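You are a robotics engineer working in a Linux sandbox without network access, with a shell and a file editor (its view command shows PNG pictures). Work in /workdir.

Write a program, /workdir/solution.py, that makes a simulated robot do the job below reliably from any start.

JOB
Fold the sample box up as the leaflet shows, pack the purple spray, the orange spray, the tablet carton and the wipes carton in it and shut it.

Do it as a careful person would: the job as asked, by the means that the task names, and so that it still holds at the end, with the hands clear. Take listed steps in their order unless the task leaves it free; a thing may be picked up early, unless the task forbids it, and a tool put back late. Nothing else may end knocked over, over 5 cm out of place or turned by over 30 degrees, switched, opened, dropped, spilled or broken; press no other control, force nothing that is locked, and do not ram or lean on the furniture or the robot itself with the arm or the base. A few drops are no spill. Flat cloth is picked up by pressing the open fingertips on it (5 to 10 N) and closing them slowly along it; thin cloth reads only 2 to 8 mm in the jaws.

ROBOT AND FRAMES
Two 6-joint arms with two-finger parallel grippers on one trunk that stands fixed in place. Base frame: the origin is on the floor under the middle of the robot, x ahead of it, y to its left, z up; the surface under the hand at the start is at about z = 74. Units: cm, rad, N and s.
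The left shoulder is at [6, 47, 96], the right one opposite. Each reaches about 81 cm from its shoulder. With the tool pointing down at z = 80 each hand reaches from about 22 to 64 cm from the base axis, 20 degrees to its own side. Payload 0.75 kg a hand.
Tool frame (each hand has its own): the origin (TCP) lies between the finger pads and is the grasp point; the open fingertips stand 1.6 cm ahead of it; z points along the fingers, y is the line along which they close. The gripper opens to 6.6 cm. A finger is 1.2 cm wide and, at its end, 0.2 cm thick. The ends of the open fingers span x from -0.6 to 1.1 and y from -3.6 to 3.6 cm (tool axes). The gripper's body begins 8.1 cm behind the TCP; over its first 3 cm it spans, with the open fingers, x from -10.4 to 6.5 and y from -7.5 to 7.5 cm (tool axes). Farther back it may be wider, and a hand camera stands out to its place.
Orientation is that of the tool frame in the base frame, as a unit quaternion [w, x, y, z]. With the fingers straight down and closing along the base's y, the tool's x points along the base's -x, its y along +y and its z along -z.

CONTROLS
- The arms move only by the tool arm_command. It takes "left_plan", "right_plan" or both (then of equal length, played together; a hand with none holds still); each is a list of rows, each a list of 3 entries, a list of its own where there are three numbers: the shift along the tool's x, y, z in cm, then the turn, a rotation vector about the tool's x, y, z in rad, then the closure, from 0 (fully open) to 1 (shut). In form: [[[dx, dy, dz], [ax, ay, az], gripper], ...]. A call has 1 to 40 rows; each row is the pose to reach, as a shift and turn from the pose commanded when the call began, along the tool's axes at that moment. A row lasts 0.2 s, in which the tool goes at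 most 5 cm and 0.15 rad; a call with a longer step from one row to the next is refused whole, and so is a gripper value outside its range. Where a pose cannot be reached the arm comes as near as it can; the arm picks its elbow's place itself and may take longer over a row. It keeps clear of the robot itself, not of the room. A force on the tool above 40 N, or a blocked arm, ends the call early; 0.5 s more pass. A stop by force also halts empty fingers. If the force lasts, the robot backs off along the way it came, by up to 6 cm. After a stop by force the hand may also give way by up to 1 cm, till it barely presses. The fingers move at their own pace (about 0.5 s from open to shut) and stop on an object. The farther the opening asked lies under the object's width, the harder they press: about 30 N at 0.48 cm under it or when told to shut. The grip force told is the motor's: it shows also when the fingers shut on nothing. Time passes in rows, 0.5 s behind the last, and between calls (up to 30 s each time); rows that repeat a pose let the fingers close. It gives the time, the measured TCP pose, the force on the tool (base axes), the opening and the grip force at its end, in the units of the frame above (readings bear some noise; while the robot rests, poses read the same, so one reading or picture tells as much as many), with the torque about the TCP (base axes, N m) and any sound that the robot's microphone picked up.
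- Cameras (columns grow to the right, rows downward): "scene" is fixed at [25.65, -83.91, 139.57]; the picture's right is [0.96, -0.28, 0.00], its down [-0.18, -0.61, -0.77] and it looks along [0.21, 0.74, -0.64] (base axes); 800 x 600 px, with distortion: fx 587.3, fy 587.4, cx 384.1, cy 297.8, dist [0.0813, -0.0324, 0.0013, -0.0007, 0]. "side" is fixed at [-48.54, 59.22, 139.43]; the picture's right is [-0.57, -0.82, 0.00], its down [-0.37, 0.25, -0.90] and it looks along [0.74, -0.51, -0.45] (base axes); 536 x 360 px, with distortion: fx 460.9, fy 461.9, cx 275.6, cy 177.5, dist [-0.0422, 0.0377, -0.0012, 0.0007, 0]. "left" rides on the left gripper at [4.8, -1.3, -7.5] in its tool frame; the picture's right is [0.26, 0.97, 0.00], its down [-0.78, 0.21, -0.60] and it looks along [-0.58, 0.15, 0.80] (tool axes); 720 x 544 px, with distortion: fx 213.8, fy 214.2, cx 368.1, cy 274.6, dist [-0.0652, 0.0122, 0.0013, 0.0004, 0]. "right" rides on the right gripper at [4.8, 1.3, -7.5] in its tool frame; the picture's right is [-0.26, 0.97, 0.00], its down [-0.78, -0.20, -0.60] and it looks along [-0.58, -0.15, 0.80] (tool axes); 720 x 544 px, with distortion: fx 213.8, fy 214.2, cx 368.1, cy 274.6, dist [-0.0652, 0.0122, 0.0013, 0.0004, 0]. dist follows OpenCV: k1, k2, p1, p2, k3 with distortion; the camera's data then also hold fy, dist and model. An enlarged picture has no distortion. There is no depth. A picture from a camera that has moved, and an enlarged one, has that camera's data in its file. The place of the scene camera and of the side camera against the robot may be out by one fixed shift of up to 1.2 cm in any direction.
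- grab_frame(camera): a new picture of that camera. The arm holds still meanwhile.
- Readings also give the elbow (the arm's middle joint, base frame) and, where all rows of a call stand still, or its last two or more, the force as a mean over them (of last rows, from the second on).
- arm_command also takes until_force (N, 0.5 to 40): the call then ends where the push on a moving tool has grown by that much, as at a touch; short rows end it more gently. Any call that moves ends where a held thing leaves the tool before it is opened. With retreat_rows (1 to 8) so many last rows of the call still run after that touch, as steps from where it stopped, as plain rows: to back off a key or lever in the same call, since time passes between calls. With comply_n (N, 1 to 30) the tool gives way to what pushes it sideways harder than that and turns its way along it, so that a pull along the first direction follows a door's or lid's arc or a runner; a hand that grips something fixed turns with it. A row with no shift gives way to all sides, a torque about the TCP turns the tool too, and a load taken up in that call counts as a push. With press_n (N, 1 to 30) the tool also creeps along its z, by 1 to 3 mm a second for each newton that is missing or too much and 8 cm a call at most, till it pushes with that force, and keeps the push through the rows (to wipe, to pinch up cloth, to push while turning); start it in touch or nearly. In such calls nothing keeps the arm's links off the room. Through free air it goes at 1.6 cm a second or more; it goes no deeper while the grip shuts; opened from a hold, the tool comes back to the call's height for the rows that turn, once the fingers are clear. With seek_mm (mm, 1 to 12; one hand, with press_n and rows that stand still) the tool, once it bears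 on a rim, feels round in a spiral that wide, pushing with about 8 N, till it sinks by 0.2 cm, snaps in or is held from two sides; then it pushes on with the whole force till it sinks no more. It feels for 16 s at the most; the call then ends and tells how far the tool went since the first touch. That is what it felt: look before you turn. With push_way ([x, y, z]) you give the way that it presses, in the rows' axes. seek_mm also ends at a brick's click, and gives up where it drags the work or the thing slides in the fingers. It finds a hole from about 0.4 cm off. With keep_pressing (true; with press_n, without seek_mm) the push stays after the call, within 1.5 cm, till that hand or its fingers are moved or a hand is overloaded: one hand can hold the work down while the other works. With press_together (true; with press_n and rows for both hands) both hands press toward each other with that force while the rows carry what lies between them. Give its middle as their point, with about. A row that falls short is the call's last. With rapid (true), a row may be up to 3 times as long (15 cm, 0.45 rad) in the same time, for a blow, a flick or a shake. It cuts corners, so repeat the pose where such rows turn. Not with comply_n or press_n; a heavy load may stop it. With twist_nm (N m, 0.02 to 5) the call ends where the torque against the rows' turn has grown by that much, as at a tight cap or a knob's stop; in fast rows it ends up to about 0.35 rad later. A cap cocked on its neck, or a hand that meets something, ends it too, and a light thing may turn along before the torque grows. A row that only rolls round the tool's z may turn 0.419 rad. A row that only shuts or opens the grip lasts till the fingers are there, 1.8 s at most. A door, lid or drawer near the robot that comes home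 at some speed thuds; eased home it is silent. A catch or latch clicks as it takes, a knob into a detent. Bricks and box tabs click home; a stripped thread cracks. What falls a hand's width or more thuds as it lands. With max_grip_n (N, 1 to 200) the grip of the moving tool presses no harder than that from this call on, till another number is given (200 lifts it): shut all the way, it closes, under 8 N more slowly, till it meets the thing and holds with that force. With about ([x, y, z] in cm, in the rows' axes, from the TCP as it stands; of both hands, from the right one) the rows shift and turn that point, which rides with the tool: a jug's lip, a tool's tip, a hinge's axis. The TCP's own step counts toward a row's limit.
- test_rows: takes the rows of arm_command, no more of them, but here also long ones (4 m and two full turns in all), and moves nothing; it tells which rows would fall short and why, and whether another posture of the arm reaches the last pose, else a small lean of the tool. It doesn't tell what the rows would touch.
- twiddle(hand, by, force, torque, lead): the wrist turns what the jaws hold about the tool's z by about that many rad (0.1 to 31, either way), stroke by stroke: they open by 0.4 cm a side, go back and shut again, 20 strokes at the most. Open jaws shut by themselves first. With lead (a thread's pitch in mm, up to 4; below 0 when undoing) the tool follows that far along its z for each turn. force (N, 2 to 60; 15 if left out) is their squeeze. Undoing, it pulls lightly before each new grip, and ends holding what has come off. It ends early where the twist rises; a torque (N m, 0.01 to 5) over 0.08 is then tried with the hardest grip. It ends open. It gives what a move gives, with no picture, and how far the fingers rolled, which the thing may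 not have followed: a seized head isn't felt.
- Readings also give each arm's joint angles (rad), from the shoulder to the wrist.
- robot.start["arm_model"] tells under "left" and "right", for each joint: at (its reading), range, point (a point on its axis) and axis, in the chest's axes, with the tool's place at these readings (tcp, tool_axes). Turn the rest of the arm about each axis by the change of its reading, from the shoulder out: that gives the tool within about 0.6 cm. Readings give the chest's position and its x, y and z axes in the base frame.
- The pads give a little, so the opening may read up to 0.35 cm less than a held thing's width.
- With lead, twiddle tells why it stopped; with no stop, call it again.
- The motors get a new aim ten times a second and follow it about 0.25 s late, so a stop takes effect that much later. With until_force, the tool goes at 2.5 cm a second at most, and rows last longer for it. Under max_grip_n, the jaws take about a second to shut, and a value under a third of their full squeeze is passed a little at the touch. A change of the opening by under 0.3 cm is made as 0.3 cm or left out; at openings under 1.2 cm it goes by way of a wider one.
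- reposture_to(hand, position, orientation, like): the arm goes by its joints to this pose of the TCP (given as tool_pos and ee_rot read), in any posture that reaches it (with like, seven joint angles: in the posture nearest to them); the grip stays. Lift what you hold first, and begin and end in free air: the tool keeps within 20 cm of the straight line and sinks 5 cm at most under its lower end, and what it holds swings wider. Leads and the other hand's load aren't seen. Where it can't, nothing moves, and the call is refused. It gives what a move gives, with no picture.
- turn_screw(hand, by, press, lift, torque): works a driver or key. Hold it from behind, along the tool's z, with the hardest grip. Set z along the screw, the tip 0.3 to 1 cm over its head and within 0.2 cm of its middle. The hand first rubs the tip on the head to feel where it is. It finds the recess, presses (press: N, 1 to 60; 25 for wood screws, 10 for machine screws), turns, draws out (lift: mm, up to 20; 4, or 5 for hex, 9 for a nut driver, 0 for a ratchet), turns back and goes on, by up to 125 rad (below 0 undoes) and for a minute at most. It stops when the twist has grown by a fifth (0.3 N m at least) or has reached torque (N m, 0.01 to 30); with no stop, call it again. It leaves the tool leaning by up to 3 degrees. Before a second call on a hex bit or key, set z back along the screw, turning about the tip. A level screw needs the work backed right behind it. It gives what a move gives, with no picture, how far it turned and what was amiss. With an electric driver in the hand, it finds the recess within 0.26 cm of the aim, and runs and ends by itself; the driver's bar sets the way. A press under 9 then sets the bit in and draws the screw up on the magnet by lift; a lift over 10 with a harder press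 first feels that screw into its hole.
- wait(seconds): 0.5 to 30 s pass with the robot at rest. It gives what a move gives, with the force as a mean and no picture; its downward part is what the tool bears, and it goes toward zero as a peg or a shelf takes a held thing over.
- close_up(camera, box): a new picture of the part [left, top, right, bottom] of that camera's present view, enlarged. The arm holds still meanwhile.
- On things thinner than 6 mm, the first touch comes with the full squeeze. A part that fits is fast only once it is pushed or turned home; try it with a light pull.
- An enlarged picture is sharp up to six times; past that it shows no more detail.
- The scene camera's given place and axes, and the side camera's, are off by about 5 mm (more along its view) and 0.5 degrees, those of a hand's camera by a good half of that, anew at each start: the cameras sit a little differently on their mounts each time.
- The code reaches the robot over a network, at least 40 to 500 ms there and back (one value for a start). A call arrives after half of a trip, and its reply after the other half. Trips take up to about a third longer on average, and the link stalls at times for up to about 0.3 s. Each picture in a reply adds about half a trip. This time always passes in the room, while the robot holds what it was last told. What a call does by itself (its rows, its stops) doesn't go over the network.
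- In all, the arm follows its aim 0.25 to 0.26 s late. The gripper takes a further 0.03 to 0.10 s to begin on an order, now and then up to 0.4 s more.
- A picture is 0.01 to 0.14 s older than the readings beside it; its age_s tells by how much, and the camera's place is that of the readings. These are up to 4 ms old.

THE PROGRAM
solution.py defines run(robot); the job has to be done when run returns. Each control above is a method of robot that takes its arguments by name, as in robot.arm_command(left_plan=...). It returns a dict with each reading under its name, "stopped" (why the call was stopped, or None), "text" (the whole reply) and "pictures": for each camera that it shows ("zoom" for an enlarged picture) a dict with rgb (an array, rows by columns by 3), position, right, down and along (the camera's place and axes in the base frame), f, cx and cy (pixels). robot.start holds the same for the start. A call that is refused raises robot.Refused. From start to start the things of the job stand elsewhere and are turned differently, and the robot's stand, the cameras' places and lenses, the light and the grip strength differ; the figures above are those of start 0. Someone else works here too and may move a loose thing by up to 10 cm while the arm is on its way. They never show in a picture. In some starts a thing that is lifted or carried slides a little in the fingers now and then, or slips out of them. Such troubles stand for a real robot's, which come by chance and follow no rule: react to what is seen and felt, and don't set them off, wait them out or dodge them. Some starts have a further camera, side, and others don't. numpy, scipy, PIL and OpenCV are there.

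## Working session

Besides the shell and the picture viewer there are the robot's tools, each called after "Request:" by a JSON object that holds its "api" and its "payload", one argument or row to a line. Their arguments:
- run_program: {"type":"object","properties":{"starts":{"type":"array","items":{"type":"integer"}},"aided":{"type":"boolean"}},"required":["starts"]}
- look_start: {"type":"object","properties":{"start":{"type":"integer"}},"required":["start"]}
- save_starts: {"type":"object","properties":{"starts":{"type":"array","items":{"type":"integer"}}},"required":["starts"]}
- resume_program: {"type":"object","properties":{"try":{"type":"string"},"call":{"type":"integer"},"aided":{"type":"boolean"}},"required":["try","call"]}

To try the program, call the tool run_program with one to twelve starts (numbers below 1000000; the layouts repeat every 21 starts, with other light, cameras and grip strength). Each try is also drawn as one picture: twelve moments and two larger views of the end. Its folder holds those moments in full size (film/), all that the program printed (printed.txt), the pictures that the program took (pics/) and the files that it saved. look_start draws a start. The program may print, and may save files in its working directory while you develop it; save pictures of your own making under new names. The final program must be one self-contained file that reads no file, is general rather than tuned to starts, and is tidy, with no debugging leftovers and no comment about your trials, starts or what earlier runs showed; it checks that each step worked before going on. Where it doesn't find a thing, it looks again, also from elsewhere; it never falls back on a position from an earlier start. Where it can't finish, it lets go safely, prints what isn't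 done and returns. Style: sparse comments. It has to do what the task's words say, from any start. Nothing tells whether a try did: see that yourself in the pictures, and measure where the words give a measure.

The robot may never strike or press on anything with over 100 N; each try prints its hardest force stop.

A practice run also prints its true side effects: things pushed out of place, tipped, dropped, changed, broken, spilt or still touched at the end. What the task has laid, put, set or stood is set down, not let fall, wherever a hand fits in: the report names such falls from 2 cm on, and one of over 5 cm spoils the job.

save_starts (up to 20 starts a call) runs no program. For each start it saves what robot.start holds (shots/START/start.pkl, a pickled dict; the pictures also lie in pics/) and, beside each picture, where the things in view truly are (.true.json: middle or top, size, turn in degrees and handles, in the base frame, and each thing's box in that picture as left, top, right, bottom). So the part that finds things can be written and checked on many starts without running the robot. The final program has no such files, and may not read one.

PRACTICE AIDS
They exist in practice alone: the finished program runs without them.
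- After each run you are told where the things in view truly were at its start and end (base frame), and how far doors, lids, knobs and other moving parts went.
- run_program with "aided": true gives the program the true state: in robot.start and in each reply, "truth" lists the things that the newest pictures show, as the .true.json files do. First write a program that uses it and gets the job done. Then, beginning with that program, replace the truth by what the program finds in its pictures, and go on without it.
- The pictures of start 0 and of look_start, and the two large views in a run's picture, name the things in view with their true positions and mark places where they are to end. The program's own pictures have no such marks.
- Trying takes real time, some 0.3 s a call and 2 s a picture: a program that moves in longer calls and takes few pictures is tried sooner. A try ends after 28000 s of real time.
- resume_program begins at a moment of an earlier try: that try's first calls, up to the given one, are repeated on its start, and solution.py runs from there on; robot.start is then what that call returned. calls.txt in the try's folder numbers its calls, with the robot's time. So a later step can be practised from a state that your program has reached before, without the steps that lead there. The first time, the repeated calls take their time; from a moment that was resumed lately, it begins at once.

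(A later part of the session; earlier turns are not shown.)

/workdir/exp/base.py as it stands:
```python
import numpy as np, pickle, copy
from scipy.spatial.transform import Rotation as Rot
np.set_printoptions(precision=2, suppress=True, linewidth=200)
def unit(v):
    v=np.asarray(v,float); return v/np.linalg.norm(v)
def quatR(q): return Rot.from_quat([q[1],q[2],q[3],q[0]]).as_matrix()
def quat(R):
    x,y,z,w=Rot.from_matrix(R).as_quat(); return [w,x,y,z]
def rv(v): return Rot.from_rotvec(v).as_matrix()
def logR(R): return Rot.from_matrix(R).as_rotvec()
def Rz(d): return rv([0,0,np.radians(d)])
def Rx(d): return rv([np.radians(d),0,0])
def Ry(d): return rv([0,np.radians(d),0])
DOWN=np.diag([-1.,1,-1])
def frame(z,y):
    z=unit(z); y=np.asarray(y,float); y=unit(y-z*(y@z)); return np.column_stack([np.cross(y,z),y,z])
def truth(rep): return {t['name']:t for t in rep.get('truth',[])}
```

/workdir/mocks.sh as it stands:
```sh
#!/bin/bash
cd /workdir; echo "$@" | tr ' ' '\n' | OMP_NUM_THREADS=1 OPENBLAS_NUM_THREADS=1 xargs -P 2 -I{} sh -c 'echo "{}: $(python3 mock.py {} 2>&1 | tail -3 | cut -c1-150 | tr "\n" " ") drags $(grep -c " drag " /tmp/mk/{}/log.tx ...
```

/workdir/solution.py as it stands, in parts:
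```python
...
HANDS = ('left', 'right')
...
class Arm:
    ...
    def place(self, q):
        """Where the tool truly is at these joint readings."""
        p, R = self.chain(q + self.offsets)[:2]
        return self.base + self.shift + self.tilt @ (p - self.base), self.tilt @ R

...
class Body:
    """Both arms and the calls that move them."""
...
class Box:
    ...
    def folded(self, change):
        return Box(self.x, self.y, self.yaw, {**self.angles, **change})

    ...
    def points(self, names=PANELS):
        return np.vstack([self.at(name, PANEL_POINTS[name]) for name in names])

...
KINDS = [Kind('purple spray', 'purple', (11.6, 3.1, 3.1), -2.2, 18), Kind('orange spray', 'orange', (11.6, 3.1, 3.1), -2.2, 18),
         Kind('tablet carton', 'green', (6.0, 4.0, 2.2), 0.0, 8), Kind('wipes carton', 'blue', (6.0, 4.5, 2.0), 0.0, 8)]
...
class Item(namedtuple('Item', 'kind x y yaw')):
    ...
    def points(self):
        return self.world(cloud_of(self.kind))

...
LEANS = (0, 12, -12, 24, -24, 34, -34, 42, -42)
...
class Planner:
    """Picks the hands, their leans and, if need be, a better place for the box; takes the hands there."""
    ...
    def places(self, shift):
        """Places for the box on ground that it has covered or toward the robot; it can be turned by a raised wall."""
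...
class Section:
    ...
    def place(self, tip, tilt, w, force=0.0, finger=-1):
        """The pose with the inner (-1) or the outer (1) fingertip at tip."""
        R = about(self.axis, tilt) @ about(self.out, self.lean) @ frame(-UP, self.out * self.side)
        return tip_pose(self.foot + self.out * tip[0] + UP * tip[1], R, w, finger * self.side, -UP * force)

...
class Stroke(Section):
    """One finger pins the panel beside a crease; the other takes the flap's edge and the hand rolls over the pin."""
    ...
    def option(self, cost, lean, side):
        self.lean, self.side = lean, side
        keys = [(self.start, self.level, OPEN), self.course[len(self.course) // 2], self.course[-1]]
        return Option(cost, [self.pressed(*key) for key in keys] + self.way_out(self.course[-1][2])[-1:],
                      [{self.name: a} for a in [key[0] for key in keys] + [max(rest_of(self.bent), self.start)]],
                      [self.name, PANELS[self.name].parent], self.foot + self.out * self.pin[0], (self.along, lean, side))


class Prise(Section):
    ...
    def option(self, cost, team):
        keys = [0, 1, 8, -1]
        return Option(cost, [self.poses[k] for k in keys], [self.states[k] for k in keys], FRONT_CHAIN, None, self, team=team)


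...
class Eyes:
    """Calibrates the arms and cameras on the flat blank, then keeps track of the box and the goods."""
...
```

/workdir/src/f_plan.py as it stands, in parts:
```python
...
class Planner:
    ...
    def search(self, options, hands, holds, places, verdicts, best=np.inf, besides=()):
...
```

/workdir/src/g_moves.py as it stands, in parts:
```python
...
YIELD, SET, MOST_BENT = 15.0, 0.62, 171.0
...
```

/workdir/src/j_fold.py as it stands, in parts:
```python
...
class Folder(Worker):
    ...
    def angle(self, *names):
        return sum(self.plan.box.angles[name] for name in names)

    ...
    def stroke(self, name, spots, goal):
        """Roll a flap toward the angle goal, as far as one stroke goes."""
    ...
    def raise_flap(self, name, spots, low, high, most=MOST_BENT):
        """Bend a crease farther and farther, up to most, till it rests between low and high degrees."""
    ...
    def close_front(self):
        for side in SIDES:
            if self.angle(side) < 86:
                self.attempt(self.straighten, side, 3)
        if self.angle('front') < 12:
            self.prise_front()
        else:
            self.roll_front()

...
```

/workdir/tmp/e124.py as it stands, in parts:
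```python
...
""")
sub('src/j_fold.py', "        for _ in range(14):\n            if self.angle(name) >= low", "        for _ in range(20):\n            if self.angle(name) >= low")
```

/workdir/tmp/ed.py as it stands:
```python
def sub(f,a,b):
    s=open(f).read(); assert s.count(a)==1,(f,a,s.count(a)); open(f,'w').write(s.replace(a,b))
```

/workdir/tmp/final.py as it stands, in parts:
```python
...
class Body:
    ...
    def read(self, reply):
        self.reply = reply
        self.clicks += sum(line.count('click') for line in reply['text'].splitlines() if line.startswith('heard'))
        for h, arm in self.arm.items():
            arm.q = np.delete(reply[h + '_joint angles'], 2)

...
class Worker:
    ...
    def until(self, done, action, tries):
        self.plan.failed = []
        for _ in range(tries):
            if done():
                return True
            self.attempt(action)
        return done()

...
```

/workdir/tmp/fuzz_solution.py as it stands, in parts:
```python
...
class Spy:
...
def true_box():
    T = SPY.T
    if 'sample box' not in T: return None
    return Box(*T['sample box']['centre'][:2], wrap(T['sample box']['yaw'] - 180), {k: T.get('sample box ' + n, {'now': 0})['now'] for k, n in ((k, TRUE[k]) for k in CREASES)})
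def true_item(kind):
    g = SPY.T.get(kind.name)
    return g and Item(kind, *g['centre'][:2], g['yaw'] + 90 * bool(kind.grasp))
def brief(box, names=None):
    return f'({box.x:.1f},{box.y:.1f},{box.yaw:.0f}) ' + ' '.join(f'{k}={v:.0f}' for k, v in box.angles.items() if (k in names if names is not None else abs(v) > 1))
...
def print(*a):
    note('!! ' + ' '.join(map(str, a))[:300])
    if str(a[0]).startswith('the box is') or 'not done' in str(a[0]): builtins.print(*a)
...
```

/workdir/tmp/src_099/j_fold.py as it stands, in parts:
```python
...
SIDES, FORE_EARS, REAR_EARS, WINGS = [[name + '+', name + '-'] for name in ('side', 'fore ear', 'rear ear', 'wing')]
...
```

```bash
cd /workdir; grep -E "stroke|drag|op [0-9]|look .*side|!!" runs/124_start132/log.txt | awk '$1<950' | cut -c1-135 | head -110
```

```text
 133  146  drag right to (36.1,-7.1,15) | (39.0,-6.9,21) side+=0 side-=0
 145  159 stroke left side+ (-5.5, -24, 1) plan 43 peak 30 dip -3.0
 153  174   op 4.39(6.08) 0N | (38.6,-7.0,23) side+=0
 159  178    look 2 [ 0.09 -0.02 -0.09]  | (38.4,-7.1,23) side+=0
 170  186 stroke left side+ (-5.5, -24, 1) plan 47 peak 29 dip -3.7
 178  198   op 4.34(6.01) 0N | (37.4,-7.5,26) side+=0
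 184  202    look 2 [ 0.03 -0.01  0.1 ]  | (37.2,-7.5,26) side+=0
 194  209 stroke left side+ (-5.5, -12, 1) plan 42 peak 34 dip -2.3
 202  225   op 4.67(6.00) 0N | (36.9,-7.9,27) side+=0
 208  228    look 2 [ 0.13 -0.06  0.  ]  | (36.9,-7.8,27) side+=0
 231  248  drag right to (35.3,-7.5,27) | (35.9,-7.9,28) side+=0 side-=0
 242  260 stroke left side+ (-5.5, -12, 1) plan 43 peak 32 dip -3.0
 250  275   op 4.4(6.09) 0N | (35.4,-8.1,29) side+=2
 256  279    look 2 [ 0.12 -0.05 -0.12]  | (35.3,-8.1,29) side+=2
 266  286 stroke left side+ (-5.5, -12, 1) plan 45 peak 31 dip -3.7
 274  298   op 4.38(6.02) 0N | (34.7,-8.5,31) side+=3
 280  301    look 2 [ 0.1  -0.05 -0.53]  | (34.3,-8.8,32) side+=3
 289  308 stroke left side+ (0, -34, 1) plan 46 peak 35 dip -2.3
 297  324   op 4.48(6.02) 0N | (33.6,-9.4,33) side+=2
 304  327    look 3 [ 0.06 -0.   -0.54]  | (33.2,-9.7,34) side+=2
 327  349  drag right to (39.5,-9.4,34) | (38.6,-9.3,33) side+=2 side-=0
 339  361 stroke left side+ (-5.5, -24, 1) plan 44 peak 34 dip -3.0
 347  376   op 4.48(6.05) 0N | (38.0,-9.7,35) side+=2
 353  380    look 2 [ 0.06  0.04 -0.24]  | (37.7,-10.1,35) side+=2
 376  400  drag right to (42.0,-9.7,35) | (41.3,-9.4,34) side+=2 side-=0
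 387  412 stroke left side+ (-3, -34, 1) plan 45 peak 30 dip -3.7
 395  426   op 4.39(6.01) 0N | (40.7,-9.9,36) side+=2
 402  429    look 3 [ 0.02  0.03 -0.65]  | (40.3,-10.4,37) side+=2
 425  450  drag right to (36.6,-10.1,36) | (37.4,-10.1,39) side+=2 side-=0
 436  462 stroke left side+ (-5.5, -24, 1) plan 45 peak 35 dip -2.3
 444  477   op 4.44(6.03) 0N | (37.1,-10.7,40) side+=2
 450  481    look 2 [ 0.03  0.07 -0.79]  | (36.8,-10.8,41) side+=2
 473  501  drag right to (35.1,-13.4,40) | (35.5,-12.9,41) side+=2 side-=0
 491  512  drag right to (35.7,-9.6,41) | (35.8,-10.3,41) side+=2 side-=0
 502  523 stroke left side+ (-5.5, -24, 1) plan 46 peak 35 dip -3.0
 510  539   op 4.4(6.00) 0N | (35.6,-10.5,42) side+=6
 516  542    look 2 [-0.04  0.01 -0.38]  | (35.3,-10.6,43) side+=6
 541  563  drag right to (35.5,-7.3,43) | (35.6,-7.9,43) side+=6 side-=0
 552  575 stroke left side+ (-5.5, -12, 1) plan 48 peak 36 dip -3.0
 560  590   op 4.78(5.94) 4N | (35.2,-8.2,43) side+=36
 566  594    look 2 [ 0.1  -0.05 -0.31]  | (34.7,-8.7,44) side+=16
 590  615  drag right to (35.0,-14.4,44) | (34.7,-13.0,46) side+=16 side-=0
 610  626  drag right to (36.8,-9.7,46) | (36.5,-10.2,45) side+=16 side-=0
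 630  638  drag right to (38.7,-7.0,45) | (38.7,-7.5,44) side+=16 side-=0
 641  650 stroke left side+ (-5.5, -24, 1) plan 63 peak 35 dip -3.0
 649  659   op 4.7(5.06) 4N | (38.7,-7.6,44) side+=62
 656  662    look 3 [-0.12 -0.    0.2 ]  | (38.5,-7.5,44) side+=29
 667  672 stroke left side+ (-5.5, -24, 1) plan 79 peak 35 dip -3.0
 675  681   op 3.85(4.61) 0N | (38.7,-7.6,44) side+=90
 682  684    look 3 [-0.04  0.   -0.68]  | (38.1,-8.2,46) side+=45
 705  706  drag right to (36.3,-13.9,45) | (36.6,-11.9,48) side+=45 side-=0
 723  718  drag right to (36.6,-14.7,48) | (36.5,-13.9,49) side+=44 side-=0
 730  724 stroke right side+ (0, 12, 1) plan 121 peak 35 dip -3.0
 740  736   op 2.09(2.41) 0N | (36.5,-13.8,49) side+=125
 742  737 !! stopped in row 2 (right hand): the force on the tool passed its limit at 40 N, of 7
 750  748    look 2 [-0.01  0.03  0.14]  | (36.3,-14.1,49) side+=66
 761  762 stroke right side+ (-3, -12, -1) plan 161 peak 31 dip -3.7
 771  776   op 1.31(1.18) 24N | (36.3,-14.2,50) side+=159
 777  780    look 2 [ 0.07  0.   -0.53]  | (36.4,-14.2,50) side+=82 fore ear+=-34 rear ear+=-34
 794  796    look 2 [-0.08 -0.    0.17]  | (36.5,-11.2,12) side+=82
 794  796  drag right to (36.7,-10.9,12) | (36.5,-11.2,12) side+=82 side-=0
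 801  801 stroke right side+ (3, 0, -1) plan 165 peak 28 dip -3.7
 810  814   op 1.03(1.09) 7N | (36.2,-11.3,12) side+=161
 816  817    look 2 [-0.   -0.08  0.05]  | (36.3,-11.3,12) side+=91 fore ear+=-38 rear ear+=-39
 835  840    look 2 [ 0.06 -0.13 -0.31]  | (38.3,-11.4,1) side+=88
 835  840  drag right to (38.5,-11.1,0) | (38.3,-11.4,1) side+=88 side-=0
 852  859    look 2 [ 0.09  0.01 -0.13]  | (35.6,-10.9,-15) side+=88
 852  859  drag right to (38.6,-8.2,-36) | (35.6,-10.9,-15) side+=88 side-=0
 869  876    look 2 [-0.07 -0.09  0.19]  | (39.9,-13.6,-36) side+=89
 869  876  drag right to (39.9,-13.6,-36) | (39.9,-13.6,-36) side+=89 side-=0
 878  889 stroke right side- (-3, 0, 1) plan 44 peak 33 dip -3.0
 886  909   op 5.18(6.06) 0N | (40.5,-14.0,-36) side-=19
 893  913    look 3 [ 0.09 -0.02  0.03]  | (40.5,-14.0,-36) side-=15
 903  921 stroke right side- (-3, -12, 1) plan 62 peak 33 dip -3.0
 911  930 !! stopped in row 17 (right hand): the force on the tool passed its limit at 40 N, of 21
 919  938    look 2 [ 0.15  0.12 -0.11]  | (40.7,-14.0,-36) side-=10
 928  944 stroke right side- (-5.5, 0, 1) plan 57 peak 33 dip -3.7
 936  954   op 5.02(5.20) 3N | (40.8,-14.0,-36) side-=56
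 943  957    look 3 [0.09 0.07 0.1 ]  | (40.7,-14.1,-36) side-=26
```

```bash
cd /workdir; cat b.sh; cat mock.py | cut -c1-220; cat > tmp/peelstat3.py <<'EOF'
import glob,re,collections
R=collections.defaultdict(list)
for f in sorted(glob.glob('runs/1[0-2]*_start*/log.txt')):
    L=open(f).read().split('\n'); ang={}; s=collections.defaultdict(str)
    for i,l in enumerate(L):
        m=re.search(r'stroke (\w+) (side.) \(([-\d.]+), ([-\d.]+), ([-\d.]+)\)',l)
        if m:
            name=m.group(2); before=ang.get(name,0); after=None
            for k in L[i+1:i+8]:
                if ' stroke ' in k: break
                q=re.search(r'look \d .*\| .*'+re.escape(name)+r'=([-\d.]+)',k)
                if q: after=float(q.group(1)); break
            if after is None: continue
            ang[name]=after
            if before<7: s[name]+=f"{m.group(1)[0]}{abs(int(m.group(4)))}{'x' if after<7 else ''} "
    if s: R[int(f.split('start')[1].split('/')[0])%21].append(s)
for k in sorted(R): print(k,'+:',' | '.join(s['side+'].strip() for s in R[k]),'   -:',' | '.join(s['side-'].strip() for s in R[k]))
EOF
python3 tmp/peelstat3.py
```

```text
#!/bin/bash
cd /workdir; cat src/[a-z]_*.py exp/hybrid.py "$@" > solution.py
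"""kinematics-only stand-in to catch crashes and reach errors: python3 mock.py START [start.pkl]"""
import sys,json,runpy,os,pickle
exec(open('/workdir/exp/base.py').read()); exec(open('/workdir/exp/kin.py').read())
class Mock:
    class Refused(Exception): pass
    def __init__(s,n):
        s.start=pickle.load(open(f'/workdir/shots/{n}/start.pkl','rb')); T={}
        for c in ['scene','left','right','side']:
            for t in json.load(open(f'/workdir/shots/{n}/pics/000_{c}.true.json'))['things']: T[t['name']]=t
        s.items={}; s.chaos=float(os.environ.get('CHAOS',0)); s.noise=1; np.random.seed(n+int(os.environ.get('SEED',0))); s.edge=[25,25,30,24.5,30,30,30,25,30,20,25,25,25,25,25,20,30,25,20,20][n]; s.start['truth']=list(T
        s.cmd={h:(np.array(s.start[h+'_tool_pos']),DOWN) for h in s.K}; s.q={h:joints(s.start,h) for h in s.K}; s.g={h:0 for h in s.K}
    def rep(s):
        s.calls+=1; r={'stopped':None,'text':'time','time_s':round(s.t,1),'truth':s.T,'pictures':{}}
        for h in s.K:
            q=s.q[h].copy(); q[1]+=0.018; p,R=s.K[h].fk(q)
            r.update({h+'_tool_pos':p.tolist(),h+'_ee_rot':quat(R),h+'_joint angles':np.insert(q,2,0).tolist(),h+'_force':[0,0,0],h+'_ft_torque':[0,0,0],h+'_opening':6.6*(1-s.g[h]),h+'_finger_force':0})
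        return r
    def arm_command(s,left_plan=None,right_plan=None,**k):
        stop=np.random.rand()<s.chaos; cut=np.random.rand()
        for h,P in(('left',left_plan),('right',right_plan)):
            if not P: continue
            if stop: P=P[:int(len(P)*cut)+1]
            assert 1<=len(P)<=40; p0,R0=s.cmd[h]; pp,RR=p0,R0
            for d,a,g in P:
                p,R=p0+R0@d,R0@rv(a); assert 0<=g<=1
                if np.linalg.norm(p-pp)>5 or np.linalg.norm(logR(RR.T@R))>.15: raise s.Refused(f'step {np.linalg.norm(p-pp)} {np.linalg.norm(logR(RR.T@R))}')
                q=s.K[h].ik(p,R,s.q[h]); assert q is not None,(h,p); s.q[h]=q; pp,RR=p,R; s.g[h]=g
            s.cmd[h]=(p,R); n=len(P)
        s.t+=n*.2+1; r=s.rep()
        if stop: r['stopped']='stopped: the force on the tool passed its limit at 40 N'
        return r
    def reposture_to(s,hand,position,orientation,like=None):
        s.cmd[hand]=(np.array(position),quatR(orientation)); s.q[hand]=s.K[hand].ik(*s.cmd[hand]); assert s.q[hand] is not None; s.t+=2; return s.rep()
    def test_rows(s,**k): return {'text':'ok'}
    def wait(s,seconds): s.t+=seconds; return s.rep()
    def grab_frame(s,camera): return {'pictures':{camera:s.start['pictures'][camera]},'truth':s.T}
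    def close_up(s,camera,box): return {'pictures':{'zoom':s.start['pictures'][camera]},'truth':s.T}
if __name__=='__main__':
    m=Mock(int(sys.argv[1])); d='/tmp/mk/'+sys.argv[1]; os.makedirs(d,exist_ok=True); os.chdir(d); os.system('rm -f log.txt dump.pkl')
    runpy.run_path('/workdir/solution.py')['run'](m); print('mock ok',m.t,m.calls)
0 +: r0 | r0 | r0x r0 | r0x r0 | r0    -: r0x r0x r12 | r0 | r0 | r0x r0x r12x r12 | r0
1 +: r0x r12x r12 | r0 | r0 | r0 | r0    -: r0 | r0x r12 | r0 | r0x r12x r12x r0 | r0x r12
2 +: r0 | r0 | r0 | r0    -: r0 | r0 | r0 | r0
3 +: r0 | r0 | r0x r0x r12 | r0    -: r0x r0x r12 | r0 | r0 | r0x r0x r12
4 +: r0 | r0 | r0 | r0    -: r0 | r0 | r0 | r0
5 +: l12 | l12 | l12 | l12x l12    -: r0 | r0 | r0x r0 | r0
6 +: l24x l12x l12 | l24 | l24x l24x l12 | l24x l24 | l24x l24x l12x l12x l12x l34x l24x l34x l24x l24x l12    -: r0 | r0 | r0 | r0 | r0
7 +: r0 | r0 | r0 | r0 | r0    -: r0x r0 | r0x r12 | r0 | r0 | r0
8 +: r12 | r12 | r12    -: r0 | r0 | r0
9 +: r0 | r0 | r0x r0    -: r0 | r0x r12x r12 | r0
10 +: r12x r12x r24 | r12 | r12 | r12    -: r0 | r0x r0 | r0x r12x r12x r0 | r0x r12x r12
11 +: r12x r12 | r12x r12 | r12x r12 | r12    -: r0 | r0 | r0 | r0
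12 +: r12 | r0x r0 | r0x r0 | r0 | r0    -: r0 | r0 | r0x r12x r12x r12 | r0 | r0
13 +: r0 | r0 | r0 | r0    -: r12 | r0x r12 | r0 | r12
14 +: r0x r0 | r0 | r0 | r0    -: r0 | r0 | r0x r0x r12 | r0
15 +: r0 | r0    -: r0x r0 | r0x r12
16 +: r0 | r0x r0 | r0    -: r0 | r0 | r0
17 +: r0 | r0 | r0    -: r0x r12x r12 | r0 | r0x r12
18 +: r0 | r0 | r0    -: r0x r12x r12x r0x r12x r24 | r0 | r0x r0x r12x r12
19 +: l12x l24x r24x r12x r12x r12 | l12x l24x r24x r24x r12 | l12x l24x r24    -: r12 | r0 | r12
```

```bash
cd /workdir; cat > tmp/x_order.py <<'EOF'

def run(robot):
    global SPY
    SPY = Spy(robot)
    eyes = Eyes(Planner(Body(SPY))); plan = eyes.plan
    plan.home = plan.box = true_box(); plan.table_edge = robot.edge
    plan.things = np.vstack([true_item(k).points() for k in KINDS])
    def best(name):
        strokes = [Stroke(plan.box, [name], 160, a) for a in (0, 3, -3, 5.5, -5.5)]
        options = [s.option(0.1 * rank + (lean / 12) ** 2, lean, side) for rank, s in enumerate(strokes) for lean in LEANS for side in (1, -1)]
        v = {}; c, ch = plan.search(options, HANDS, None, [plan.box], v)
        c2, ch2 = plan.search(options, HANDS, None, plan.places((0, 0, 0)), v, c)
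        if ch2: c, ch = c2, ch2
        return f'{c:.1f} {ch.hand[0]}{ch.option.args[1]} ({ch.place.x:.0f},{ch.place.y:.0f},{ch.place.yaw:.0f})' if ch else 'none'
    out = f'home {brief(plan.box)} flat+ {best("side+")} flat- {best("side-")}'
    plan.box = plan.box.folded({'side-': 90}); out += f' then+ {best("side+")}'
    plan.box = plan.home.folded({'side+': 90}); out += f' then- {best("side-")}'
    builtins.print(out)
EOF
./b.sh tmp/x_order.py; seq 0 19 | OMP_NUM_THREADS=1 OPENBLAS_NUM_THREADS=1 xargs -P 2 -I{} sh -c 'echo "{}: $(python3 mock.py {} 2>&1 | grep -v "mock ok" | tail -2)"' | sort -n; cp tmp/final_123.py solution.py
```

```text
0: home (43.4,-14.5,-15)  flat+ 0.9 r0 (43,-14,-15) flat- 3.0 r0 (43,-14,-15) then+ 0.9 r0 (43,-14,-15) then- 3.0 r0 (43,-14,-15)
1: home (42.3,-7.9,-5)  flat+ 3.0 r0 (34,-11,-5) flat- 4.9 r-12 (42,-8,-5) then+ 2.9 r0 (40,-11,-24) then- 4.9 r-12 (42,-8,-5)
2: home (44.7,-5.1,2)  flat+ 3.8 r0 (37,-11,2) flat- 6.0 r0 (39,-11,2) then+ 3.4 r0 (41,-8,-24) then- 4.0 r0 (39,-8,-36)
3: home (44.8,-18.3,2)  flat+ 3.2 r0 (35,-15,2) flat- 3.6 r0 (45,-18,2) then+ 3.2 r0 (35,-15,2) then- 3.6 r0 (45,-18,2)
4: home (45.1,-3.2,-9)  flat+ 3.3 r0 (35,-9,-9) flat- 6.0 r0 (39,-9,-9) then+ 3.3 r0 (41,-6,-36) then- 3.3 r0 (39,-6,-36)
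5: home (46.2,-2.8,22)  flat+ 6.1 l-12 (36,-6,22) flat- 7.2 r0 (36,-9,22) then+ 4.1 r0 (38,-9,-12) then- 6.8 r0 (40,-12,0)
6: home (47.9,-7.4,15)  flat+ 8.4 l-24 (36,-7,15) flat- 6.8 r0 (38,-10,15) then+ 3.8 r0 (42,-10,-24) then- 6.1 r0 (40,-13,-24)
7: home (42.3,-9.8,7)  flat+ 3.4 r0 (30,-10,7) flat- 5.3 r0 (42,-10,7) then+ 3.1 r0 (40,-10,-24) then- 5.3 r0 (42,-10,7)
8: home (44.4,-7.2,-19)  flat+ 2.4 r12 (44,-7,-19) flat- 5.4 r0 (40,-10,-19) then+ 2.4 r12 (44,-7,-19) then- 5.1 r0 (40,-10,-36)
9: home (38.3,-8.9,-4)  flat+ 2.1 r0 (38,-9,-4) flat- 4.4 r-12 (38,-9,-4) then+ 2.1 r0 (38,-9,-4) then- 3.3 r0 (38,-9,-36)
10: home (43.9,-9.6,25)  flat+ 4.6 r-12 (32,-16,25) flat- 6.4 r0 (38,-13,25) then+ 3.5 r0 (38,-13,-12) then- 6.4 r0 (38,-13,25)
11: home (46.0,-11.4,26)  flat+ 5.1 r-12 (32,-14,26) flat- 6.6 r0 (40,-14,26) then+ 3.7 r0 (38,-14,-12) then- 6.1 r0 (38,-14,0)
12: home (43.3,-13.0,14)  flat+ 3.8 r0 (31,-13,14) flat- 5.1 r0 (43,-13,14) then+ 3.2 r0 (37,-13,-12) then- 5.1 r0 (43,-13,14)
13: home (43.4,-9.1,-27)  flat+ 0.6 r0 (43,-9,-27) flat- 3.6 r-12 (43,-9,-27) then+ 0.6 r0 (43,-9,-27) then- 3.6 r-12 (43,-9,-27)
14: home (41.8,-18.6,-11)  flat+ 0.3 r0 (42,-19,-11) flat- 2.8 r0 (42,-19,-11) then+ 0.3 r0 (42,-19,-11) then- 2.8 r0 (42,-19,-11)
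15: home (35.9,-3.9,-28)  flat+ 0.1 r0 (36,-4,-28) flat- 5.2 r0 (40,-10,-28) then+ 0.1 r0 (36,-4,-28) then- 3.6 r0 (40,-7,-36)
16: home (41.3,-4.1,-4)  flat+ 3.2 r0 (35,-10,-4) flat- 5.5 r-12 (41,-4,-4) then+ 3.0 r0 (37,-7,-24) then- 3.5 r0 (39,-7,-36)
17: home (39.9,-8.4,-26)  flat+ 0.3 r0 (40,-8,-26) flat- 6.2 r-12 (40,-8,-26) then+ 0.3 r0 (40,-8,-26) then- 5.4 r0 (42,-11,-36)
18: home (45.5,-5.3,11)  flat+ 4.2 r0 (32,-8,11) flat- 6.8 r0 (38,-8,11) then+ 3.6 r0 (42,-8,-24) then- 6.2 r0 (42,-11,-24)
19: home (35.3,-6.8,31)  flat+ 1.4 l-12 (35,-7,31) flat- 5.1 r0 (35,-7,31) then+ 1.4 l-12 (35,-7,31) then- 5.1 r0 (35,-7,31)
```

```bash
cd /workdir; cat > tmp/e125.py <<'EOF'
from ed import sub
sub('src/j_fold.py', """        for side in SIDES:
            self.raise_flap(side, (0, 3, -3, 5.5, -5.5), 87, 101)
""", """        far, spots = SIDES[0], (0, 3, -3, 5.5, -5.5)
        # the blank can only be turned by a raised wall, so a far side that stays flat waits for the near one
        peeled = self.until(lambda: self.angle(far) > 7, lambda: self.stroke(far, spots, MOST_BENT), 3)
        for side in SIDES if peeled else SIDES[::-1]:
            self.raise_flap(side, spots, 87, 101)
""")
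EOF
PYTHONPATH=tmp python3 tmp/e125.py; grep -n "^SIDES\|SIDES =" src/*.py; for s in 127 132 137 139 133; do echo == $s; grep -B4 -A5 -E "not between|left the tool" runs/124_start$s/log.txt | cut -c1-190; done
```

```text
src/c_box.py:56:SIDES, FORE_EARS, REAR_EARS, WINGS = [[name + '+', name + '-'] for name in ('side', 'fore ear', 'rear ear', 'wing')]
== 127
1336 1445   check orange spray True [ 0.01 -1.69  0.3 ] 1 | err 0.5,-0.3,0 true 31.9,-1.1,75.8,-11 tilt 90
1337 1445   check tablet carton False [13.75 20.92  0.3 ] 78 | err 1.1,0.3,-3 true 49.4,17.5,75.1,-111 tilt 0
1346 1454 pick left tablet carton (Grip(spin=0, lean=0, along=0, width=4.0), 0) | err 0.4,-0.6,-1 true 49.4,17.5,75.1,-111 tilt 0
1349 1456   between False | err -1.3,8.1,0 true 51.1,8.8,75.1,-112 tilt 0
1349 1456 !! the tablet carton is not between the fingers
1359 1462    look 4 [ 0.27  0.18 -0.17] {'rim': -7, 'inner': 7} | (32.5,0.5,-11) 
1360 1462   check tablet carton False [16.47 11.67  0.3 ] 80 | err 0.2,-0.6,0 true 51.1,8.8,75.1,-112 tilt 0
1371 1476 pick left tablet carton (Grip(spin=180, lean=-24, along=1.2, width=4.0), 10) | err 0.2,-0.3,1 true 51.1,8.8,75.1,-112 tilt 0
1374 1478   between True | err 0.3,-0.4,0 true 51.1,8.8,75.1,-112 tilt 0
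1376 1480    miss left -0.22 [ 0.16 -0.19]
== 132
1970 2045   down -0.63 off [ 0.19 -0.09] [ 0.02 -0.03] op 3.94 | err 0.4,1.2,-2 true 52.6,7.8,75.1,-88 tilt 0
1975 2048   check tablet carton False [17.07  5.82  0.3 ] 93 | err 0.4,0.3,1 true 52.6,7.8,75.1,-88 tilt 0
1984 2057 pick left tablet carton (Grip(spin=180, lean=-24, along=1.2, width=4.0), 10) | err 0.3,0.3,1 true 52.6,7.8,75.1,-88 tilt 0
1987 2060   between False | err 0.3,0.3,1 true 52.6,7.8,75.1,-88 tilt 0
1987 2060 !! the tablet carton is not between the fingers
1995 2065   check tablet carton False [16.97  5.61  0.3 ] 91 | err 0.3,0.3,-0 true 52.6,7.8,75.1,-88 tilt 0
2006 2078 pick left tablet carton (Grip(spin=0, lean=12, along=1.2, width=4.0), -10) | err 0.3,0.2,-1 true 52.6,7.8,75.1,-88 tilt 0
2009 2081   between True | err 0.3,0.2,-1 true 52.6,7.8,75.1,-88 tilt 0
2011 2082    miss left -0.34 [ 0.08 -0.17]
2013 2087   gripped 4.16 5.3N [ 0.1  -0.37] | err 0.3,0.2,-1 true 52.6,7.8,75.1,-88 tilt 0
== 137
1431 2092   check tablet carton True [-3.6   2.37  0.3 ] 91 | err 0.2,-0.1,0 true 27.9,0.3,75.4,-99 tilt 0
1433 2092   check wipes carton False [22.26 26.39  0.3 ] 71 | err 0.4,-0.5,-2 true 57.4,19.8,75.0,63 tilt 0
1443 2109 pick left wipes carton (Grip(spin=270, lean=-24, along=0, width=6.0), 0) | err 0.4,-0.5,-2 true 57.4,19.8,75.0,63 tilt 0
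1446 2112   between True | err 1.2,-0.1,89 true 59.3,14.1,75.0,62 tilt 0
1446 2112 !! the wipes carton is not between the fingers
1456 2121    look 4 [0.04 0.07 0.78] {'rim': -8, 'inner': 7} | (31.2,-2.6,-10) 
1457 2121   check wipes carton False [24.93 21.3   0.3 ] 72 | err 0.3,-0.4,-0 true 59.3,14.1,75.0,62 tilt 0
1466 2133 pick left wipes carton (Grip(spin=270, lean=-34, along=1.2, width=6.0), 0) | err 0.2,-0.4,0 true 59.3,14.1,75.0,62 tilt 0
1469 2137   between True | err 0.2,-0.3,-2 true 59.3,14.1,75.0,62 tilt 0
1471 2140    miss left -0.18 [0.17 0.11]
== 139
1348 1559   check orange spray True [ 1.39 -2.08  0.3 ] -177 | err 0.2,0.1,0 true 32.8,-3.0,75.9,171 tilt 90
1349 1559   check tablet carton False [11.72 18.7   0.3 ] 21 | err 0.3,-0.5,-1 true 47.1,15.8,75.1,-169 tilt 0
1358 1568 pick left tablet carton (Grip(spin=0, lean=0, along=0, width=4.0), 0) | err 0.4,-0.1,-1 true 47.1,15.8,75.1,-169 tilt 0
1361 1570   between True | err 0.4,-0.2,2 true 53.6,19.8,75.1,-168 tilt 0
1361 1570 !! the tablet carton is not between the fingers
1369 1576    look 2 [ 0.11  0.   -0.83] {'fore ear+': -6, 'fore ear-': -4} | (31.6,-0.5,-11) 
1370 1576   check tablet carton False [17.43 24.16  0.3 ] 24 | err 0.5,-0.1,0 true 53.6,19.8,75.1,-168 tilt 0
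1379 1584 pick left tablet carton (Grip(spin=0, lean=-12, along=0, width=4.0), 0) | err 0.5,-0.1,0 true 53.6,19.8,75.1,-168 tilt 0
1382 1587   between True | err 0.4,-0.1,3 true 53.6,19.8,75.1,-168 tilt 0
1384 1589    miss left -0.27 [ 0.27 -0.04]
== 133
1494 1638 pick left tablet carton (Grip(spin=0, lean=0, along=0, width=4.0), 0) | err -0.0,0.2,0 true 48.7,27.0,75.1,-71 tilt 0
1497 1640   between True | err -0.1,0.1,3 true 48.7,27.0,75.1,-71 tilt 0
1499 1642    miss left -0.39 [-0.09  0.42]
1501 1647   gripped 3.94 6.4N [-0.22  0.48] | err -0.0,0.2,0 true 48.7,27.0,75.2,-71 tilt 0
1506 1652 !! stopped in row 8 (left hand): the held thing left the tool, of 11
1514 1656    look 2 [0.02 0.04 0.54] {'rim': -5} | (36.1,3.0,0) 
1514 1656 !! the tablet carton has slipped out of the fingers
1518 1659   check tablet carton False [ 8.55 15.43  0.3 ] 103 | err -0.1,0.2,2 true 44.7,18.7,75.4,-78 tilt 10
1527 1665 pick left tablet carton (Grip(spin=0, lean=0, along=0, width=4.0), 0) | err -0.0,0.3,0 true 44.7,18.7,75.4,-78 tilt 10
1530 1668   between True | err -0.0,0.3,0 true 44.7,18.7,75.4,-78 tilt 10
```

```bash
cd /workdir; for f in runs/1[0-2]*_start*/log.txt; do grep -A3 "has slipped out" $f | grep -E "check|not |lost" | head -2 | sed "s#^#$(echo $f | cut -d/ -f2) #" | cut -c1-170; done; echo; ls -d runs/1[0-2]*_start*/log.txt | wc -l
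```

```text
104_start58 1296 1740   check tablet carton False [30.42  4.29  0.3 ] 42 | err -0.0,0.4,0 true 53.4,20.7,75.1,-104 tilt 0
104_start59 1188 2044   check purple spray False [11.1  21.29  0.3 ] -83 | err -0.1,-0.2,-0 true 41.8,20.7,76.2,-83 tilt 90
114_start99 1423 1681   check orange spray False [10.15 22.02  0.3 ] 148 | err 0.7,0.0,-14 true 35.7,24.4,76.3,174 tilt 82
122_start102 1521 1729   check tablet carton False [ 4.32 23.04  0.3 ] 109 | err -0.9,0.2,1 true 41.5,24.7,75.1,-82 tilt 0
122_start108 1541 1708   check tablet carton False [18.74 11.51  0.3 ] 110 | err -0.8,0.2,1 true 54.2,5.1,75.1,101 tilt 0
124_start133 1518 1659   check tablet carton False [ 8.55 15.43  0.3 ] 103 | err -0.1,0.2,2 true 44.7,18.7,75.4,-78 tilt 10

90
```

```bash
cd /workdir; sed -i 's/7, lambda: self.stroke(far, spots, MOST_BENT), 3)/7, lambda: self.stroke(far, spots, MOST_BENT), 0)/' src/j_fold.py; ./b.sh; cp solution.py tmp/dbg_rev.py; sed -i 's/7, lambda: self.stroke(far, spots, MOST_BENT), 0)/7, lambda: self.stroke(far, spots, MOST_BENT), 3)/' src/j_fold.py; grep -n "peeled =" src/j_fold.py solution.py; ./mocks.sh 5 6 10 11 19 18 12 2 | cut -c1-140;  for n in 5 6 19 11; do echo "== $n"; grep -E " drag | stroke .*side" /tmp/mk/$n/log.txt | head -16| awk '{ if ($3=="drag") printf "[drag %s] ", $6; else printf "%s ", substr($4,1,1) $7 $5 } END{print ""}'; done
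```

```text
src/j_fold.py:286:        peeled = self.until(lambda: self.angle(far) > 7, lambda: self.stroke(far, spots, MOST_BENT), 3)
solution.py:2131:        peeled = self.until(lambda: self.angle(far) > 7, lambda: self.stroke(far, spots, MOST_BENT), 0)
5: the box is folded, packed and shut mock ok 1646.1999999999987 656  drags 9 puts 4 !! 1
6: the box is folded, packed and shut mock ok 1652.9999999999982 653  drags 11 puts 4 !! 1
11: the box is folded, packed and shut mock ok 1693.599999999998 657  drags 9 puts 4 !! 1
10: the box is folded, packed and shut mock ok 1636.7999999999988 638  drags 9 puts 4 !! 1
18: the box is folded, packed and shut mock ok 1655.9999999999993 654  drags 9 puts 4 !! 1
19: the box is folded, packed and shut mock ok 1595.3999999999999 624  drags 5 puts 4 !! 1
2: the box is folded, packed and shut mock ok 1570.5999999999997 622  drags 8 puts 4 !! 1
12: the box is folded, packed and shut mock ok 1722.9999999999986 666  drags 10 puts 4 !! 1
== 5
[drag (36.2,-8.8,22)] r0,side- [drag (38.1,-9.0,22)] r-24,side- r-24,side- r-12,side- [drag (36.3,-9.1,22)] r-12,side- [drag (36.6,-9.1,-12)] r-12,side- r0,side+ r12,side+ r0,side+ r0,side+ r0,side+ r0,side+ 
== 6
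[drag (37.9,-10.4,15)] r0,side- r-12,side- r-12,side- r-24,side- [drag (37.8,-10.5,-24)] r-12,side- r0,side+ r0,side+ r0,side+ r0,side+ r0,side+ [drag (35.4,-7.0,0)] [drag (35.2,-10.1,-24)] [drag (35.3,-9.8,12)] [drag (40.9,-7.0,12)] 
== 19
r0,side- r-24,side- r-24,side- r-24,side- [drag (33.5,-10.0,31)] r-12,side- [drag (35.8,-10.1,0)] r0,side- r0,side+ r0,side+ r0,side+ r0,side+ r0,side+ [drag (42.1,-2.2,-12)] [drag (43.1,-2.6,12)] [drag (37.1,3.2,0)] 
== 11
[drag (40.0,-14.4,26)] r0,side- r-12,side- r-12,side- r-24,side- [drag (38.3,-14.4,-12)] r0,side- r0,side+ r0,side+ r0,side+ r0,side+ r0,side+ r0,side+ [drag (34.7,-11.1,0)] [drag (36.6,-11.1,-12)] [drag (36.4,-11.3,12)] 
```

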